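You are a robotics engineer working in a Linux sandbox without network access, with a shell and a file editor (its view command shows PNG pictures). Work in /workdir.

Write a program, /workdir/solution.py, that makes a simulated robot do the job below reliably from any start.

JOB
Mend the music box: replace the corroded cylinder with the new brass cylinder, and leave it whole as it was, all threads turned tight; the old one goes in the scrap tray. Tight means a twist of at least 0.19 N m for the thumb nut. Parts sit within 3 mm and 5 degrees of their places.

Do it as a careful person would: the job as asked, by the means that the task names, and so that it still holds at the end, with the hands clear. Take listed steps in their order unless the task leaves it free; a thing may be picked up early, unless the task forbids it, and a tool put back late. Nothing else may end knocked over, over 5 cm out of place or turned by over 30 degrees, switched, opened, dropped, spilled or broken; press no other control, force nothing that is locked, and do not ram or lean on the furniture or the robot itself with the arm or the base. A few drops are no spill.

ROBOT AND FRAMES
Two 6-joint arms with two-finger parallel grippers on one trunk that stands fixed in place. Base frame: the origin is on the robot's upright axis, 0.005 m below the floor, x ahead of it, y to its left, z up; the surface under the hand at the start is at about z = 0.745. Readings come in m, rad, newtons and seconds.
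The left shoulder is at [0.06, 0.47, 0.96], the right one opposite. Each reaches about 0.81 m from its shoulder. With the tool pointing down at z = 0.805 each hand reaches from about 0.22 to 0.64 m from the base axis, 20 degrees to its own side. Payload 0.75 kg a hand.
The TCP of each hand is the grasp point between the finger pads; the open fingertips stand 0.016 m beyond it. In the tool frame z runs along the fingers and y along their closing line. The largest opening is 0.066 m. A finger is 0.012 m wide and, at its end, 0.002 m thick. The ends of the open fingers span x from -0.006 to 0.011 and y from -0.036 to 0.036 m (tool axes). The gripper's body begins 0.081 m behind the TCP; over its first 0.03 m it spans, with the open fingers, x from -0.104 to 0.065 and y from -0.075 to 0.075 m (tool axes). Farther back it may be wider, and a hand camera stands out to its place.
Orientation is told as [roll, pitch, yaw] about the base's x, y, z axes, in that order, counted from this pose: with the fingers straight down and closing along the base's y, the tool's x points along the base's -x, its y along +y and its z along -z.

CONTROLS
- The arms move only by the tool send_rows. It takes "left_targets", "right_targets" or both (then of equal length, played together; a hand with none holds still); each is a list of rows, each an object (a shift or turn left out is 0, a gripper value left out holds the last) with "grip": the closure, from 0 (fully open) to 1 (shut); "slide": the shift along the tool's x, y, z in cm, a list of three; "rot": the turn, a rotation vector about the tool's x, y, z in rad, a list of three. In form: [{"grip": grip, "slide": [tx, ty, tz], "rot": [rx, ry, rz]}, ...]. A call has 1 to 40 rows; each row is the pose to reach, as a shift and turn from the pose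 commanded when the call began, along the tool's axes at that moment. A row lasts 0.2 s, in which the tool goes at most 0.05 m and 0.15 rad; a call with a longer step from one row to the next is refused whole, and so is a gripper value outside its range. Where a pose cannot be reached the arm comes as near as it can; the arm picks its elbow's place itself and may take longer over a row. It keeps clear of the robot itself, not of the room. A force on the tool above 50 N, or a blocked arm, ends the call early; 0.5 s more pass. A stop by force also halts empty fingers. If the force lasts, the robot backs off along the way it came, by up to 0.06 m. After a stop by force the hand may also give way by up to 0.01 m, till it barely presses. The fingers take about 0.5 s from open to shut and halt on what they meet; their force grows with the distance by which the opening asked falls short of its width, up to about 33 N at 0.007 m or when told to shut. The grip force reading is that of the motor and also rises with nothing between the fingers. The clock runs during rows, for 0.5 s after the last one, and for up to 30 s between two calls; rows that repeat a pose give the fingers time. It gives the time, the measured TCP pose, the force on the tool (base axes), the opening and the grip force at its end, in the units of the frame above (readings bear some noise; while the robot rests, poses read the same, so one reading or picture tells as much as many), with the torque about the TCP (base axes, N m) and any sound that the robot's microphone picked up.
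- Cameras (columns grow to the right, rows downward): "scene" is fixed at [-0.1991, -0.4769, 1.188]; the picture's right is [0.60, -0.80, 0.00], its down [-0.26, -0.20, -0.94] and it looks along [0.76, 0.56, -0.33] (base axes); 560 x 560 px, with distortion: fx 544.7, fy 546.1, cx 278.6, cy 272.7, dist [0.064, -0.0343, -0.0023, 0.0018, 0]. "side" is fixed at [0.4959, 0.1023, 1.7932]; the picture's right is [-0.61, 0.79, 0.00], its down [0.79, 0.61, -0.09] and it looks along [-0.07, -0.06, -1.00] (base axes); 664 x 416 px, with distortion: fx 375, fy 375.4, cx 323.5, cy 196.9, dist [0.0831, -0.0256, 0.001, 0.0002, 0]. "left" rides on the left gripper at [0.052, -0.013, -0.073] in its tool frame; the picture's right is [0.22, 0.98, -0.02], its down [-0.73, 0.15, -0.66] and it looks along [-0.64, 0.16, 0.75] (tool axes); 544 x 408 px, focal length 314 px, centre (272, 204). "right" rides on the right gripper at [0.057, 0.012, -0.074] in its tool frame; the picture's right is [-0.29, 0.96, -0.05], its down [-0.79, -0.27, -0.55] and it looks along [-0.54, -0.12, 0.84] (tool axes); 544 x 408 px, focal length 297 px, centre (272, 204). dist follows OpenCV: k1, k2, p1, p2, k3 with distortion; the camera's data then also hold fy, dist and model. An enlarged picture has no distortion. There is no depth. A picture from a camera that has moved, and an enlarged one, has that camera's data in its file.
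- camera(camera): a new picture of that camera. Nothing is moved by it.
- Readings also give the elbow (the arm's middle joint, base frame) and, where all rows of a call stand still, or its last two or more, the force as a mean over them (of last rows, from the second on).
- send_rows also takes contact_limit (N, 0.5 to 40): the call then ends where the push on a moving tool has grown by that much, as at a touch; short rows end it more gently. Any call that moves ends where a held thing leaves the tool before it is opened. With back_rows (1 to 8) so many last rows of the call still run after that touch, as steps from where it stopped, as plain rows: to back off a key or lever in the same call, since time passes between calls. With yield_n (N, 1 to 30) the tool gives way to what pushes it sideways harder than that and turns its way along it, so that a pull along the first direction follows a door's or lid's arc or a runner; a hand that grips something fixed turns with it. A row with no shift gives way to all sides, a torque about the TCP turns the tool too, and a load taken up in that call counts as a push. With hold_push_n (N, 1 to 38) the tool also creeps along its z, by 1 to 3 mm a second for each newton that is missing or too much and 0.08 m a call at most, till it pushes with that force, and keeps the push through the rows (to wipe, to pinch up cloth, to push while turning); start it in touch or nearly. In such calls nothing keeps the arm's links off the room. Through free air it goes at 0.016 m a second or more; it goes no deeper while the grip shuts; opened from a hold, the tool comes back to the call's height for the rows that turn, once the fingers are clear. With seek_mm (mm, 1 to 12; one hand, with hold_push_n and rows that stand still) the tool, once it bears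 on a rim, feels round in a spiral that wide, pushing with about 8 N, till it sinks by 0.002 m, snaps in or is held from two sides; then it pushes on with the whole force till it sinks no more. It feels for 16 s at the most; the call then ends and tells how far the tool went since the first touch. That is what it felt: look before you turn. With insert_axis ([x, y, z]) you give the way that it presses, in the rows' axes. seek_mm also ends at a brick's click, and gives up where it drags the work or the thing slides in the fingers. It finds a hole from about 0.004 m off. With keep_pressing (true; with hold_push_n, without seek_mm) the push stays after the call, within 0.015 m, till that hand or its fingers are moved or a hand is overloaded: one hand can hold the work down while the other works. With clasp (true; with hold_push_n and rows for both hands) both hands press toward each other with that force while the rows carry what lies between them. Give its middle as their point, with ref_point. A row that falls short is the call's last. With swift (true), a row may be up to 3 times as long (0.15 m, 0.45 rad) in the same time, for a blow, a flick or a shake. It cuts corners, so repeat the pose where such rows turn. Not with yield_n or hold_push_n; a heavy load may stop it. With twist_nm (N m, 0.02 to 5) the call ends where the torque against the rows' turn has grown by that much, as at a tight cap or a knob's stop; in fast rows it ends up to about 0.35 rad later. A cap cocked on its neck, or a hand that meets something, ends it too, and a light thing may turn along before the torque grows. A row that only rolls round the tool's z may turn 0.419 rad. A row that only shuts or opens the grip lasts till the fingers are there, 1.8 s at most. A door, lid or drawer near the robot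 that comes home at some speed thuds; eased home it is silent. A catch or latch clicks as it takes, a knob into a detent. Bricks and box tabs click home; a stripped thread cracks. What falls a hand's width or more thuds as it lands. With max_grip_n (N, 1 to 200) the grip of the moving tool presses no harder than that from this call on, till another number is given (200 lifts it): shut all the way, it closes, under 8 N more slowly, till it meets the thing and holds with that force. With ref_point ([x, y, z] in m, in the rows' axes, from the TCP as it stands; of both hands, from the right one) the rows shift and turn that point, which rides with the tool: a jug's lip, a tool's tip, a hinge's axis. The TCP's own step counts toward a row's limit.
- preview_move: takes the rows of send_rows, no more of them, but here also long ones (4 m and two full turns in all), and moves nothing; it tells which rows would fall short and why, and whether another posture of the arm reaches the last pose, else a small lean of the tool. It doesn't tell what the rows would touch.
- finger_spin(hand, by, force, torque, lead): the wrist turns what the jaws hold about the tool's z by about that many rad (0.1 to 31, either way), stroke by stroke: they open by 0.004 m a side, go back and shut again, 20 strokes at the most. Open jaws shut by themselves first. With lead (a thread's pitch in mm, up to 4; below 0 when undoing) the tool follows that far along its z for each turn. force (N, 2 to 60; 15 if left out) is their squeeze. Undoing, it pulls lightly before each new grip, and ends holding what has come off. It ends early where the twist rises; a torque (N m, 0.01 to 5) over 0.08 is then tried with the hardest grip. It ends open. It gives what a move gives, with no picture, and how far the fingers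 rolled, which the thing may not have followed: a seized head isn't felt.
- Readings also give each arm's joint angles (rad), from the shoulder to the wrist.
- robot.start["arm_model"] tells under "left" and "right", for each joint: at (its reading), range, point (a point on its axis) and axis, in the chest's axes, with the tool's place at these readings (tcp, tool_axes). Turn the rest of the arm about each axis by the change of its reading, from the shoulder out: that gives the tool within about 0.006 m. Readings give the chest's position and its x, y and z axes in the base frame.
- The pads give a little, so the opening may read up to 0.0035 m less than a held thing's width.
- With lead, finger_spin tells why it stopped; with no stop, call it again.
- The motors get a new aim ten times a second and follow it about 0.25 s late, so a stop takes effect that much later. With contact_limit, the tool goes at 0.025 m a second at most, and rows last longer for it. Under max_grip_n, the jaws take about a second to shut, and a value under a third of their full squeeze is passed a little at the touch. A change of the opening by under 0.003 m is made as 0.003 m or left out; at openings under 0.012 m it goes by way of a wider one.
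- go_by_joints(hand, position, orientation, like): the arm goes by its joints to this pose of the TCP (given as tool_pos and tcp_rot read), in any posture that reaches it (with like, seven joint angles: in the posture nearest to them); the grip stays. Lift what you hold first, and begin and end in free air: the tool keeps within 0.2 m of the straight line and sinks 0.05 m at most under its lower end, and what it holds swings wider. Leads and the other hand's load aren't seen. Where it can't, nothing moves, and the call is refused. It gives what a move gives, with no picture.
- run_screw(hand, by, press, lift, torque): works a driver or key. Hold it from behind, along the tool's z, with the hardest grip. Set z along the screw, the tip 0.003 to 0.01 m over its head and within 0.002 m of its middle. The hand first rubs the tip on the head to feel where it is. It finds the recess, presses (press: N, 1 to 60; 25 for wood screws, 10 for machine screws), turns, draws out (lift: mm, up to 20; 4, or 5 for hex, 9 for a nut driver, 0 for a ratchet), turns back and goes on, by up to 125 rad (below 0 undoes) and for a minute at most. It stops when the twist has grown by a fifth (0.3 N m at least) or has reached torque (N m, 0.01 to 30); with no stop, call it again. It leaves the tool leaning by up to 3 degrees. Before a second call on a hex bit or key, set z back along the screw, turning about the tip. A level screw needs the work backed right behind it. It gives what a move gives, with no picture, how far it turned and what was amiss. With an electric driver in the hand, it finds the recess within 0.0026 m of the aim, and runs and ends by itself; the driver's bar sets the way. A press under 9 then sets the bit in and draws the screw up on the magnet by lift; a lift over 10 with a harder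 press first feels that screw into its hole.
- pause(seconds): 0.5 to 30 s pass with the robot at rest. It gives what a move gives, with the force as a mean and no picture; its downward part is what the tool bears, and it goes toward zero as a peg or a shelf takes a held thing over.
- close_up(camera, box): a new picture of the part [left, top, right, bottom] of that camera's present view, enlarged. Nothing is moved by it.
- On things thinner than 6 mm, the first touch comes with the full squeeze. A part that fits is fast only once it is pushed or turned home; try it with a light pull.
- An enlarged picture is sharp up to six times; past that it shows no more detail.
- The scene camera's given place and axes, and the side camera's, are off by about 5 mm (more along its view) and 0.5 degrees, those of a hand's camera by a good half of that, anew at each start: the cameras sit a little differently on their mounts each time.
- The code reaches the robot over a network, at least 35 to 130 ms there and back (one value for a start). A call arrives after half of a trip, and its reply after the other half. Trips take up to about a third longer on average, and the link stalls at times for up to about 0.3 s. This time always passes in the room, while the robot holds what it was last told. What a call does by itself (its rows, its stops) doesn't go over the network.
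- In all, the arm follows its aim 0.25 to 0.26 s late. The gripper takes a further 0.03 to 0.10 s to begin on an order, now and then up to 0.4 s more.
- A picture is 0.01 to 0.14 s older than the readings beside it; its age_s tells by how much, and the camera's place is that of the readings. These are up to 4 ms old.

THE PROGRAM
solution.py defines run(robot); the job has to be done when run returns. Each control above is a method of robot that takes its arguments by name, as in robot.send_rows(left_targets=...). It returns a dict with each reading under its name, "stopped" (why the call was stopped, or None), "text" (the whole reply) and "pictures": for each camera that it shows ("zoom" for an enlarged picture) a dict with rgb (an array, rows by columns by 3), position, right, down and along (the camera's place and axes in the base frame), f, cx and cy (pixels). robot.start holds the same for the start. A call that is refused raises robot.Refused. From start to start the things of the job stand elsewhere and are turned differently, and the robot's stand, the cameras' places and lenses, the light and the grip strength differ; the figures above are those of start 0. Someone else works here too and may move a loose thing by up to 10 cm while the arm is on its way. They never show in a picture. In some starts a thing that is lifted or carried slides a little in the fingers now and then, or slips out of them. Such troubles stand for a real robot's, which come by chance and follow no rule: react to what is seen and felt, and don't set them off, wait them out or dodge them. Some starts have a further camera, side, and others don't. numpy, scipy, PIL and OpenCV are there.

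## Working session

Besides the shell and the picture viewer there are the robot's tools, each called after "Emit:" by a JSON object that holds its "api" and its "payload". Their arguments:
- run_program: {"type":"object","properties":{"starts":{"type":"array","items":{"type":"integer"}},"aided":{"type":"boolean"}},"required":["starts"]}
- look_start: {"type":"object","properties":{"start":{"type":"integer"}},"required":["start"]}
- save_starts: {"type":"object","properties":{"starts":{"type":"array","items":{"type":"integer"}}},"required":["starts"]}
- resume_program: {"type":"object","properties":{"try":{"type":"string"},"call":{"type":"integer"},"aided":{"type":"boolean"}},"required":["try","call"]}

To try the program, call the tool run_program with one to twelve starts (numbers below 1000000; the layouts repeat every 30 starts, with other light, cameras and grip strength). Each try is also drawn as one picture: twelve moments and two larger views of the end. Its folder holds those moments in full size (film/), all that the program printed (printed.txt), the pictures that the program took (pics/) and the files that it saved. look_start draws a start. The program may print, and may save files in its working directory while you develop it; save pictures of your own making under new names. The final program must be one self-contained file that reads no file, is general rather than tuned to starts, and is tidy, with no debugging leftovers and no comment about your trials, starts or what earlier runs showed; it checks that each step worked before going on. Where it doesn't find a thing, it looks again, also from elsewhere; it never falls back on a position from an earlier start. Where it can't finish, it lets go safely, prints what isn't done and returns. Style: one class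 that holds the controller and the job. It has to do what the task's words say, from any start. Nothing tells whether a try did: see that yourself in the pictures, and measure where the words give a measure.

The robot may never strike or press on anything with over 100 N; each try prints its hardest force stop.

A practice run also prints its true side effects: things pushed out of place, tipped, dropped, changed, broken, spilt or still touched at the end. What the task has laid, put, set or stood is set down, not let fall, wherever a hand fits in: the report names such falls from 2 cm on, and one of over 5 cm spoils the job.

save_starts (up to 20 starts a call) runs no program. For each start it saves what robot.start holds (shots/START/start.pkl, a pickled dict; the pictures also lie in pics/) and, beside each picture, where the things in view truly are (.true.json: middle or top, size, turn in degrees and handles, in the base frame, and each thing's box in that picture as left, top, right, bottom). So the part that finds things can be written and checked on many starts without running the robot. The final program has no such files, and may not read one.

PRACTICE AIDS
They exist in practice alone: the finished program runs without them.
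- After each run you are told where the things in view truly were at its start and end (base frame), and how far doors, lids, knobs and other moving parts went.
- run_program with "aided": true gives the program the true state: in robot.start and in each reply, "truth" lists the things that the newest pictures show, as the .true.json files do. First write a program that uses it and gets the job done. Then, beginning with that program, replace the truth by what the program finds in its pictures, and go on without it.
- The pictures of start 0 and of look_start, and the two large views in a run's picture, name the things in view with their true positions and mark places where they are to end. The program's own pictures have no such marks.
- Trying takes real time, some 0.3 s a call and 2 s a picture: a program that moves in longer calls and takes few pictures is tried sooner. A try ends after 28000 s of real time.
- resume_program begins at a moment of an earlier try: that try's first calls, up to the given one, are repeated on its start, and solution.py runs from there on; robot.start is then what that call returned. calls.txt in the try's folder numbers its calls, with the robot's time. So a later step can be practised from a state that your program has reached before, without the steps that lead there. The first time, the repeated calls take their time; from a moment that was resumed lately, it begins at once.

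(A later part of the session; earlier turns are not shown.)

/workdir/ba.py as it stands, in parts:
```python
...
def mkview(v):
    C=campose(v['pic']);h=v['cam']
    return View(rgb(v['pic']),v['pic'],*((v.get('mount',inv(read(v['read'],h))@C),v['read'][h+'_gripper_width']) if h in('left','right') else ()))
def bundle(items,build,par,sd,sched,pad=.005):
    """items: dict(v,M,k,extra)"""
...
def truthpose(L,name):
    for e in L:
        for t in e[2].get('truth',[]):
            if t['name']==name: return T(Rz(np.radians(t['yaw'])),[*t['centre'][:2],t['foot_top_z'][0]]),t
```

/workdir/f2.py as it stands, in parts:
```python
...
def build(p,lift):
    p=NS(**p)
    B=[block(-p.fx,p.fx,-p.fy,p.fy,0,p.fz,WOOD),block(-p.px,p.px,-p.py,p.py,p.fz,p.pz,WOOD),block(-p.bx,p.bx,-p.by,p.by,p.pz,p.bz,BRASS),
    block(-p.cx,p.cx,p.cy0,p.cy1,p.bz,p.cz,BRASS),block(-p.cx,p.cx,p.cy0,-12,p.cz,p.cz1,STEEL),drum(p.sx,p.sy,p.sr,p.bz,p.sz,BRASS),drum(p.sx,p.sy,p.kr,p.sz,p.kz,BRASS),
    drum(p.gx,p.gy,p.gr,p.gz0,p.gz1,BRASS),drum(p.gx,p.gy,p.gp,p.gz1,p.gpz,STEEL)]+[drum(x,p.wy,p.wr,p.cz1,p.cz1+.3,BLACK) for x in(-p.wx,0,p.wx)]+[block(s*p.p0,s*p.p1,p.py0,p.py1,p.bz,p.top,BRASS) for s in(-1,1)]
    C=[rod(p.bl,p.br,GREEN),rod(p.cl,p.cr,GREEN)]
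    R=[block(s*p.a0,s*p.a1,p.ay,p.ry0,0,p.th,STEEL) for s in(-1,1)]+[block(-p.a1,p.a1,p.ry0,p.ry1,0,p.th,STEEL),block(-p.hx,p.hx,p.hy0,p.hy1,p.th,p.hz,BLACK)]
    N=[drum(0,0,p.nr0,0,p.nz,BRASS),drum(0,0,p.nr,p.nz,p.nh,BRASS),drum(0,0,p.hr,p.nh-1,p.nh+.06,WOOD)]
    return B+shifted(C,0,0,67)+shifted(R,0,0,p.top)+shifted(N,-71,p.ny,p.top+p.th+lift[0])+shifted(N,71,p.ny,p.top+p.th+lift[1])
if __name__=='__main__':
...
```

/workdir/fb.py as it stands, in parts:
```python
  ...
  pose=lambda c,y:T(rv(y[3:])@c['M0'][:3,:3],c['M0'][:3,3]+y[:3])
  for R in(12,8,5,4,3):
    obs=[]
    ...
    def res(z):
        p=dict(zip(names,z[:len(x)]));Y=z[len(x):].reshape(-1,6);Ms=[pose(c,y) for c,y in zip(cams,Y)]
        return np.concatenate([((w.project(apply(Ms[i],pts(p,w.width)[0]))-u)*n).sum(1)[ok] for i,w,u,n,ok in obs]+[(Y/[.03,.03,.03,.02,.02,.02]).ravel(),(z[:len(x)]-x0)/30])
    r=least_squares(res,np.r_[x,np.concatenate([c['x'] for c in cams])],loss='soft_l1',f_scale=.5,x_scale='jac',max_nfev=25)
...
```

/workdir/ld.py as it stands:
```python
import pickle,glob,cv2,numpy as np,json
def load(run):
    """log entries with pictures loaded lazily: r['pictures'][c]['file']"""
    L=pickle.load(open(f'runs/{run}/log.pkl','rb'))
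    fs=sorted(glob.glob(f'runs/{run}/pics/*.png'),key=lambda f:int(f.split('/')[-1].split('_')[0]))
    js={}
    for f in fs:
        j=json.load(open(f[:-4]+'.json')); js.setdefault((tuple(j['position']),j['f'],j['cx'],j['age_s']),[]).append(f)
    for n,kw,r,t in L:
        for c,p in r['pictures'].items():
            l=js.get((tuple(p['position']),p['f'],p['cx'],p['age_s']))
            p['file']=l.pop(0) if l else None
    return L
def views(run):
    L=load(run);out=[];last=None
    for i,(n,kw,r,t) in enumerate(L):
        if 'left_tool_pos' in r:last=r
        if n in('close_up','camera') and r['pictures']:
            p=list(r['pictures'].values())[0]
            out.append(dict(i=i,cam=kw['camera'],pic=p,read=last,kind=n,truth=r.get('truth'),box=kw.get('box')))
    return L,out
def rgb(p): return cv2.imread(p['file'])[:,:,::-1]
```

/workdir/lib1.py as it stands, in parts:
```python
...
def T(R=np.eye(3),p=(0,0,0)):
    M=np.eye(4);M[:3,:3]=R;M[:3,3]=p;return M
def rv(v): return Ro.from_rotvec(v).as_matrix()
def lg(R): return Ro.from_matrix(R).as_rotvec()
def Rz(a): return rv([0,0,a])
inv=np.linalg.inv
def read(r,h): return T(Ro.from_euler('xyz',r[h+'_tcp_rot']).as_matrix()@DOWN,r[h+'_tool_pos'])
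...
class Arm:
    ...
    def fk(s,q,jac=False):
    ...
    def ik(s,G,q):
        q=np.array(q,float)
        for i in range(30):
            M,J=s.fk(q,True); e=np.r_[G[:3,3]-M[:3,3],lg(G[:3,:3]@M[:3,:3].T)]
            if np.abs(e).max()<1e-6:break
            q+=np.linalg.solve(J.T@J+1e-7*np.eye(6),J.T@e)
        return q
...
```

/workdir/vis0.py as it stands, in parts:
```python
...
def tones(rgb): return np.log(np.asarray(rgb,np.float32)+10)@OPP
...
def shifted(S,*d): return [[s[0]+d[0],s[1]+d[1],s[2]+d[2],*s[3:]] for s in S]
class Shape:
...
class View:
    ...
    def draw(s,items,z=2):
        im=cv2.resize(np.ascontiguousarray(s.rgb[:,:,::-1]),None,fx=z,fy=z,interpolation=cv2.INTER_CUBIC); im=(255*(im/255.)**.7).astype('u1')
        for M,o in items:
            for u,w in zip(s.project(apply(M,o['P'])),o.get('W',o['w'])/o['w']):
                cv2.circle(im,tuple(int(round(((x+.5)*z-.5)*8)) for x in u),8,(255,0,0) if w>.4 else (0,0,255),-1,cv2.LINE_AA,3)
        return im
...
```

View /workdir/v/a.png

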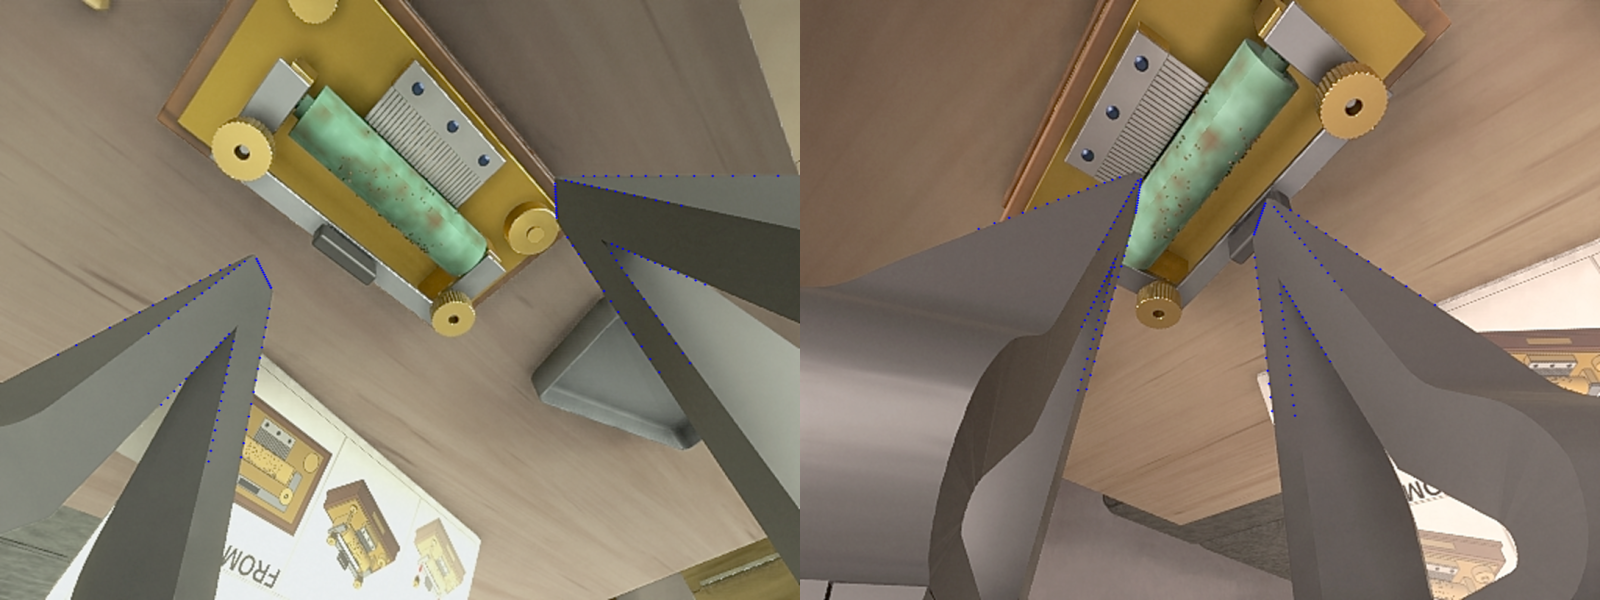

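```bash
cd /workdir; export OMP_NUM_THREADS=1 OPENBLAS_NUM_THREADS=1; sed -i 's|(z\[:len(x)\]-x0)/30\]|(z[:len(x)]-x0)/np.array([.001 if n in("ax","az") else 30 for n in names])]|; s/^par=dict.*/par=dict(ax=7.5,ay=-.1,az=15.5,bx=-2.5,by=-.1,bz=15.5,oy=1.5,cx=17.1,cy=25.7,kx=17,ky=5.4,dx=-20.8,dy=5.1,hx=1.3,hy=1.7,hz=-2.2,nx=7.7,ny=6.3,mx=-14.5,my=5.9)/; s/for R in(12,8,5,4,3)/for R in(6,4,3)/' fb.py; python3 fb.py | tail -8
cat > he2.py <<'E'
from ba import *;from kin import Arm
from scipy.optimize import least_squares
import sys
items,p=pickle.load(open(sys.argv[1],'rb'));fp,mounts=pickle.load(open('fb.pkl','rb'))
np.set_printoptions(precision=2,floatmode='fixed',sign=' ')
for run in('004_start0','004_start3','004_start8'):
  L=load(run);B,b=truthpose(L,'music box')
  for h in('right','left'):
    a=Arm(L[0][2],h)
    I=[i for i in items if i['run']==run and i['v']['cam']==h and i['q']>.4][2:]
    Q=[a.ik(read(i['v']['read'],h),np.array(i['v']['read'][h+'_joint angles'])[a.k]) for i in I]
    def errs(x):
        out=[]
        for it,q in zip(I,Q):
            F,J=a.fk(q,True);lever=J[2]+np.cross(J[3:].T,-0.1*F[:3,2])[:,2]
            dq=x[:6].copy();dq[[1,2,4]]-=x[6:9]*lever[[1,2,4]]
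            M=inv(a.fk(q+dq)@T(rv(x[12:15]),x[9:12])@mounts[run,h])@B@T(Rz(x[18]),x[15:18])
            out.append(np.r_[it['M'][:3,3]*(1+x[19])-M[:3,3],lg(it['M'][:3,:3]@M[:3,:3].T)])
        return np.array(out)
    def loc(x):
        E=errs(x);o=[]
        for e,it in zip(E,I):
            R=it['M'][:3,:3];c=np.average(it['o']['P'],0,it['o']['W']);o.append(np.r_[R.T@(e[:3]+np.cross(e[3:],R@c)),R.T@e[3:]])
        return np.array(o)
    sd=np.r_[[.03]*6,[.05]*3,.003,.003,.0005,[.003]*3,[.0004]*3,.005,.002]
    r=least_squares(lambda x:np.r_[(loc(x)/([.0004]*3+[.005]*3)).ravel(),x/sd],np.zeros(20),x_scale=sd)
    x=r.x;E=loc(x)
    print(run,h,'dq',np.degrees(x[:6]),'sag',x[6:9],'mount',x[9:12]*1000,np.degrees(x[12:15]),'k',x[19]*100)
    print('     rms',E.std(0)[:3]*1000,np.degrees(E.std(0)[3:]),'box',x[15:18]*1000)
E
python3 he2.py f3.pkl
```

```text
3 0.22110108054691519 7358
ax=7.50, ay=-0.12, az=15.50, bx=-2.45, by=-0.12, bz=15.64, oy=1.61, cx=17.60, cy=24.76, kx=17.34, ky=5.45, dx=-20.63, dy=5.01, hx=1.25, hy=1.68, hz=-2.13, nx=8.52, ny=5.79, mx=-12.25, my=5.44
004_start0 right [-0.3966  1.1878 -5.6235] [-0.0264  0.0321  0.0983]
004_start0 left [ 1.3092  2.7483 -5.4876] [ 0.1071 -0.0655  0.1359]
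004_start3 right [ 3.6089 -5.2762 -7.4061] [0.2642 0.0262 0.0562]
004_start3 left [ 1.9851 -0.0296  3.7741] [ 0.0785  0.1826 -0.0716]
004_start8 right [-2.1895 -1.3379  4.7254] [-0.067  -0.0887  0.2095]
004_start8 left [ 3.2581 -0.4661 -6.1388] [-0.3272  0.0291 -0.1227]
004_start0 right dq [ 0.23 -1.67  2.23  1.38 -2.74 -0.62] sag [ 0.04 -0.08 -0.01] mount [ 1.53 -0.25 -1.06] [-0.19 -0.04 -0.01] k 0.25647672686967204
     rms [ 0.47  0.52  0.82] [ 0.75  0.28  0.20] box [-0.50  0.66  0.05]
004_start0 left dq [ 0.98 -2.28  2.86 -0.40 -3.54 -1.16] sag [ 0.04 -0.07 -0.09] mount [ 2.02 -0.48  0.81] [-0.19 -0.23  0.01] k 0.44889110322208897
     rms [ 0.49  0.32  0.42] [ 0.40  0.27  0.20] box [ 1.66  0.83  0.61]
004_start3 right dq [-0.09 -0.60  2.11  1.65 -1.05  1.80] sag [ 0.01 -0.12  0.05] mount [ 1.62 -0.22  0.24] [-0.07 -0.12  0.02] k 0.336662933034864
     rms [ 0.61  0.32  0.74] [ 0.47  0.31  0.17] box [-1.67  0.87  0.51]
004_start3 left dq [ 0.78  0.55 -0.02 -2.04 -0.17  0.64] sag [ 0.00 -0.03  0.02] mount [ 1.29 -0.47 -0.46] [-0.30 -0.08 -0.01] k 0.17346908891075005
     rms [ 0.30  0.45  0.52] [ 0.88  0.34  0.21] box [-0.52 -0.44 -0.17]
004_start8 right dq [-0.74 -1.00 -0.75  2.04  0.08 -1.84] sag [ 0.03  0.04  0.05] mount [ 0.82 -0.10  0.14] [ 0.03 -0.13 -0.02] k 0.22349251079679913
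     rms [ 3.20  0.88  0.49] [ 0.63  0.49  0.20] box [ 0.09  1.36  0.29]
004_start8 left dq [ 0.18 -0.57  1.12 -0.45 -1.35 -1.45] sag [ 0.01 -0.01 -0.01] mount [ 1.72 -0.21  0.12] [-0.07 -0.28  0.01] k 0.12981276106507383
     rms [ 0.32  0.31  0.50] [ 0.44  0.36  0.14] box [ 0.08 -0.07  0.03]
```

```bash
cd /workdir; export OMP_NUM_THREADS=1 OPENBLAS_NUM_THREADS=1; cat > t1.py <<'E'
from f2 import *
items,p=pickle.load(open('f3.pkl','rb'));rng=np.random.default_rng(0)
np.set_printoptions(precision=2,floatmode='fixed',sign=' ')
for it in items[3::14]:
    w=mkview(it['v']);sh=Shape(build(p,it['extra']),it['k']);out=[]
    for j in range(6):
        c=T(p=[0,0,.06]);M=it['M']@c@T(rv(rng.normal(size=3)*.02),rng.normal(size=3)*.002)@inv(c)
        M,q,o=w.fit(sh,M,(12,7,5,4,4),pad=.005);D=inv(it['M']@c)@M@c;out.append(np.r_[D[:3,3]*1000,np.degrees(lg(D[:3,:3])),q])
    out=np.array(out);print(it['run'],it['idx'],out.std(0),out[:,3],out[:,6])
it=[i for i in items if i['run'][-1]=='3' and i['idx']==2][0]
im=mkview(it['v']).draw([(it['M'],it['o'])],4)[:1020,100:1800]
cv2.imwrite('v/a.png',im)
E
python3 t1.py
```

```text
004_start0 11 [ 0.00  0.00  0.01  0.01  0.00  0.00  0.00] [-0.03 -0.04 -0.05 -0.04 -0.04 -0.04] [ 0.60  0.60  0.60  0.60  0.60  0.60]
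004_start0 25 [ 0.00  0.00  0.01  0.01  0.00  0.00  0.00] [-0.04 -0.03 -0.04 -0.05 -0.05 -0.04] [ 0.61  0.61  0.61  0.61  0.61  0.61]
004_start0 45 [ 0.00  0.00  0.01  0.00  0.00  0.00  0.00] [-0.06 -0.07 -0.07 -0.07 -0.07 -0.07] [ 0.68  0.68  0.68  0.68  0.68  0.68]
004_start0 67 [ 0.04  0.02  0.06  0.03  0.01  0.00  0.00] [ 0.31  0.28  0.29  0.35  0.27  0.33] [ 0.66  0.67  0.67  0.66  0.67  0.66]
004_start3 1 [ 0.00  0.00  0.01  0.05  0.01  0.00  0.00] [ 1.85  1.76  1.88  1.74  1.78  1.81] [ 0.64  0.64  0.65  0.64  0.65  0.65]
004_start3 23 [ 0.00  0.00  0.00  0.01  0.00  0.00  0.00] [-0.19 -0.19 -0.17 -0.20 -0.17 -0.17] [ 0.69  0.69  0.69  0.69  0.69  0.69]
004_start3 37 [ 0.00  0.00  0.01  0.01  0.01  0.00  0.00] [ 0.12  0.11  0.11  0.09  0.12  0.11] [ 0.70  0.70  0.70  0.70  0.70  0.70]
004_start3 65 [ 0.01  0.01  0.02  0.13  0.01  0.02  0.00] [-0.18 -0.47 -0.41 -0.11 -0.39 -0.42] [ 0.67  0.66  0.66  0.67  0.66  0.66]
004_start3 88 [ 2.84  4.19  1.81  0.44  0.19  0.33  0.02] [ 0.15  0.14  1.33  0.18  0.20  0.15] [ 0.44  0.44  0.39  0.44  0.44  0.44]
004_start8 20 [ 0.00  0.00  0.00  0.01  0.00  0.00  0.00] [ 0.15  0.14  0.15  0.17  0.15  0.18] [ 0.69  0.69  0.69  0.69  0.69  0.69]
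004_start8 34 [ 0.00  0.01  0.01  0.01  0.01  0.01  0.00] [-0.10 -0.08 -0.08 -0.09 -0.10 -0.08] [ 0.66  0.66  0.66  0.66  0.66  0.66]
004_start8 62 [ 0.00  0.00  0.02  0.02  0.01  0.00  0.00] [ 0.04 -0.02  0.00 -0.00 -0.01 -0.00] [ 0.63  0.63  0.63  0.63  0.63  0.63]
004_start8 79 [ 0.01  0.01  0.02  0.01  0.01  0.01  0.00] [ 0.08  0.08  0.08  0.08  0.06  0.06] [ 0.63  0.63  0.63  0.63  0.63  0.63]
```

View /workdir/v/a.png

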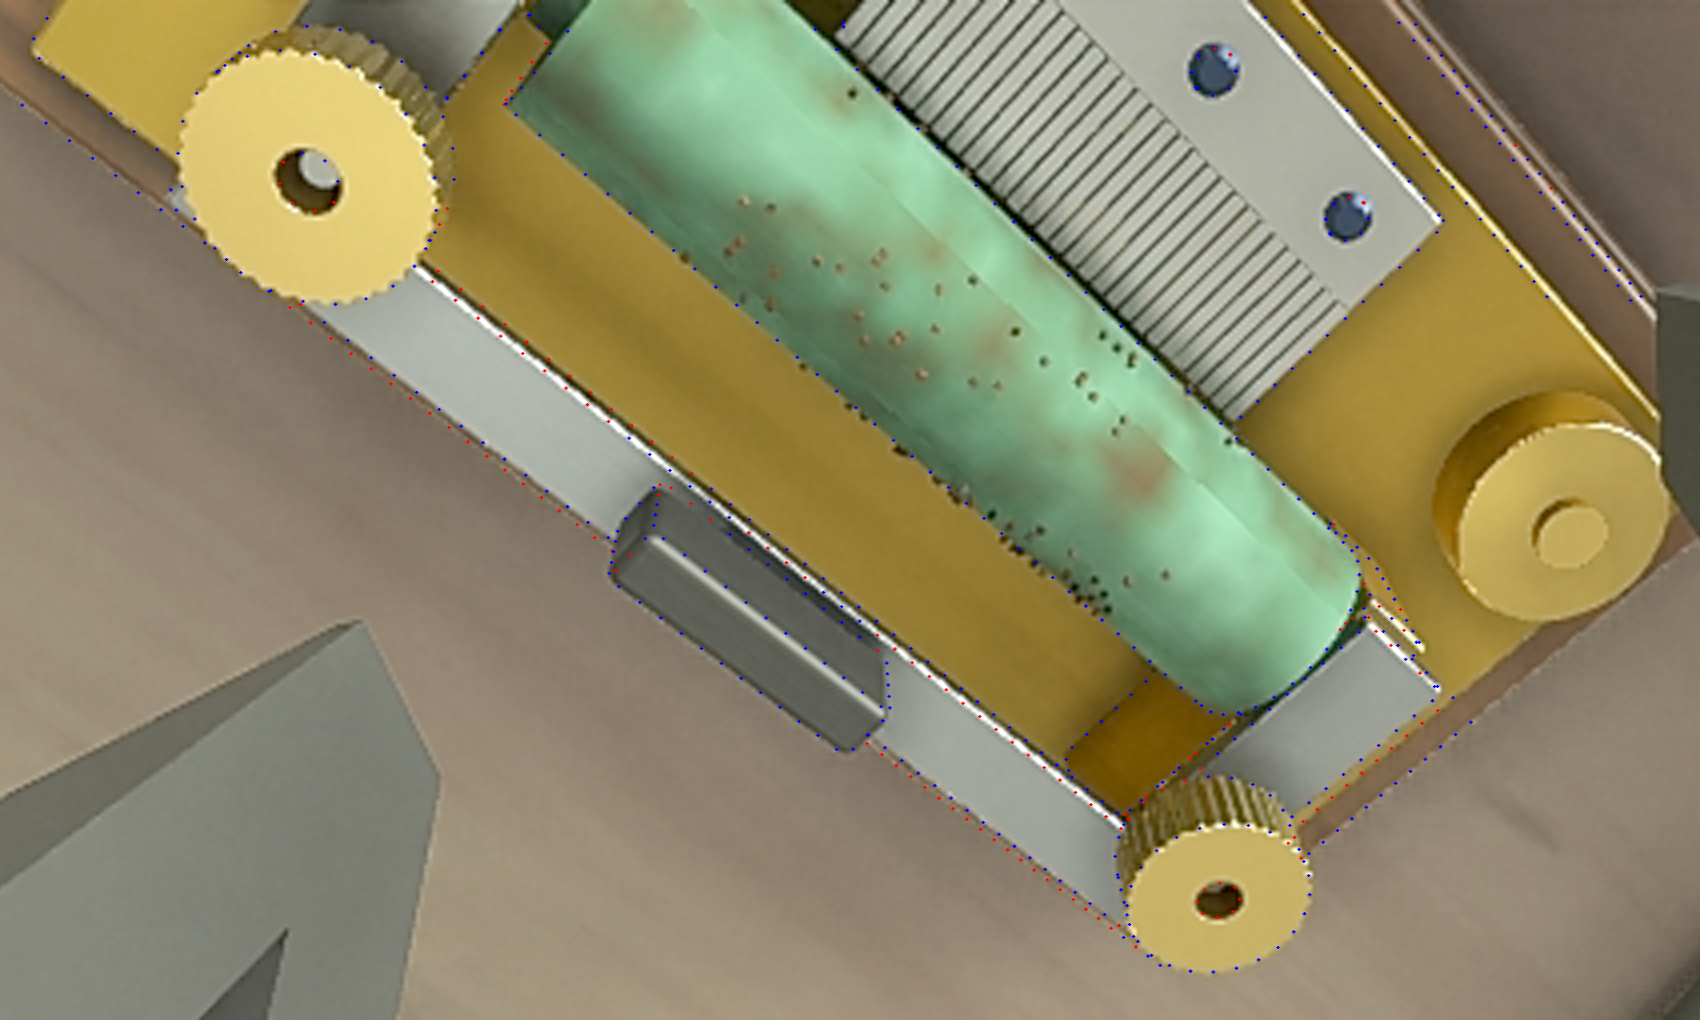

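```bash
cd /workdir; export OMP_NUM_THREADS=1 OPENBLAS_NUM_THREADS=1; python3 - <<'E'
import re
s=open('vis0.py').read()
s=re.sub(r"TONE=tones.*","TONE=tones([(93,76,58),(75,52,34),(108,82,28),(101,99,92),(80,109,81),(42,41,38),(120,90,56),(72,70,66)])",s)
s=re.sub(r"FING=.*\n.*\n","""FING=[np.array([(9,0,15.5),(-1,0,15.5),(9,1.6,15.5),(-1,1.6,15.5),(19.5,26,-38),(19.2,5.6,-38),(-20,26,-38),(-20,5.2,-38)])/1000,
      np.array([(19.5,26,-38),(19.2,5.6,-38),(-20,26,-38),(-20,5.2,-38),(33,6,-48),(33,32,-48),(33,8,-66),(33,35,-66),(-30,8,-70),(-30,35,-70)])/1000]
""",s)
open('vis0.py','w').write(s)
s=open('f2.py').read()
s=s.replace("p.top+p.th+lift","74.8+lift").replace("p.py1,p.bz,p.top","p.py1,p.bz,p.ptop").replace("p.cy0,-12","p.cy0,p.cy2").replace("shifted(C,0,0,67)","shifted(C,0,0,p.cylz)")
open('f2.py','w').write(s)
E
cat > f4.py <<'E'
from f2 import *
items,p=pickle.load(open('f3.pkl','rb'));fp,mounts=pickle.load(open('fb.pkl','rb'))
for it in items:
    if it['v']['cam'] in('left','right'): it['v']['mount']=T(p=[.0015,0,0])@mounts[it['run'],it['v']['cam']]
p.update(th=3,ptop=70,cy2=-15,cylz=67,gz0=47,cz=58)
sd={k:.01 for k in'top nh fz gz0 cz'.split()}
p=bundle(items,build,p,sd,[(12,7,4),(5,),(4,),(4,),(4,),(4,)],pad=.001)
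pickle.dump((items,p),open('f4.pkl','wb'))
E
python3 f4.py; python3 he2.py f4.pkl
```

```text
(12, 7, 4) q [0.58 0.62 0.64 0.68]
(5,) q [0.64 0.66 0.68 0.71]
(4,) q [0.59 0.63 0.66 0.68]
(4,) q [0.6  0.63 0.66 0.68]
(4,) q [0.6  0.64 0.66 0.69]
(4,) q [0.6  0.64 0.66 0.69]
fx=119.87, fy=68.95, fz=4.50, px=115.23, py=64.66, pz=37.31, bx=105.73, by=56.71, bz=42.78, cx=36.41, cy0=-52.61, cy1=-36.56, cz=58.00, cz1=58.73, sx=-86.28, sy=-37.26, sr=15.89, sz=54.46, kr=4.85, kz=59.08, gx=88.30, gy=-38.11, gr=11.73, gz0=47.00, gz1=49.71, wx=26.10, wy=-44.03, wr=2.77, p0=65.62, p1=76.89, py0=-13.01, py1=43.43, top=70.80, bl=60.37, br=15.13, cl=63.98, cr=5.96, a0=65.44, a1=82.25, ay=-10.79, ry0=35.37, ry1=48.19, th=2.89, hx=19.27, hy0=36.95, hy1=45.89, hz=18.26, nr0=6.98, nz=7.61, nr=12.61, nh=19.99, hr=2.92, ny=27.12, gp=1.93, gpz=56.86, ptop=70.22, cy2=-15.37, cylz=66.22
004_start0 right dq [ 0.20 -1.84  2.54  1.45 -2.87 -0.59] sag [ 0.04 -0.09 -0.01] mount [ 1.00  0.02 -1.28] [-0.07  0.22 -0.01] k 0.09110282802181408
     rms [ 0.51  0.49  0.60] [ 0.55  0.21  0.24] box [-0.34  0.41 -0.15]
004_start0 left dq [ 1.03 -2.33  3.04 -0.48 -3.59 -1.04] sag [ 0.04 -0.08 -0.07] mount [ 1.66 -0.56  0.67] [-0.19 -0.04  0.01] k 0.2937472500078748
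     rms [ 0.43  0.31  0.44] [ 0.31  0.23  0.12] box [ 1.61  0.80  0.45]
004_start3 right dq [-0.11 -0.58  1.91  1.68 -1.04  1.76] sag [ 0.01 -0.11  0.03] mount [ 1.35 -0.10 -0.02] [-0.03 -0.00  0.02] k 0.08822431693156019
     rms [ 0.52  0.38  0.57] [ 0.30  0.20  0.15] box [-1.21  0.61  0.31]
004_start3 left dq [ 0.87  0.37  0.36 -2.22 -0.31  0.74] sag [ 0.01 -0.05  0.05] mount [ 1.09 -0.21 -0.32] [-0.18  0.01 -0.01] k 0.03952229606110664
     rms [ 0.20  0.33  0.30] [ 0.65  0.21  0.13] box [-0.51 -0.41 -0.26]
004_start8 right dq [-0.77 -1.11 -0.53  2.08 -0.04 -1.77] sag [ 0.03  0.04  0.05] mount [ 0.38 -0.15  0.01] [-0.01  0.10 -0.02] k -0.013601670302539658
     rms [ 3.24  0.85  0.44] [ 0.45  0.70  0.26] box [ 0.10  1.16  0.35]
004_start8 left dq [ 0.14 -0.41  0.81 -0.36 -1.34 -1.46] sag [ 0.00  0.01 -0.03] mount [ 1.29 -0.09  0.25] [ 0.00 -0.05  0.01] k -0.09864624687512995
     rms [ 0.33  0.34  0.57] [ 0.25  0.27  0.13] box [-0.16 -0.02 -0.06]
```

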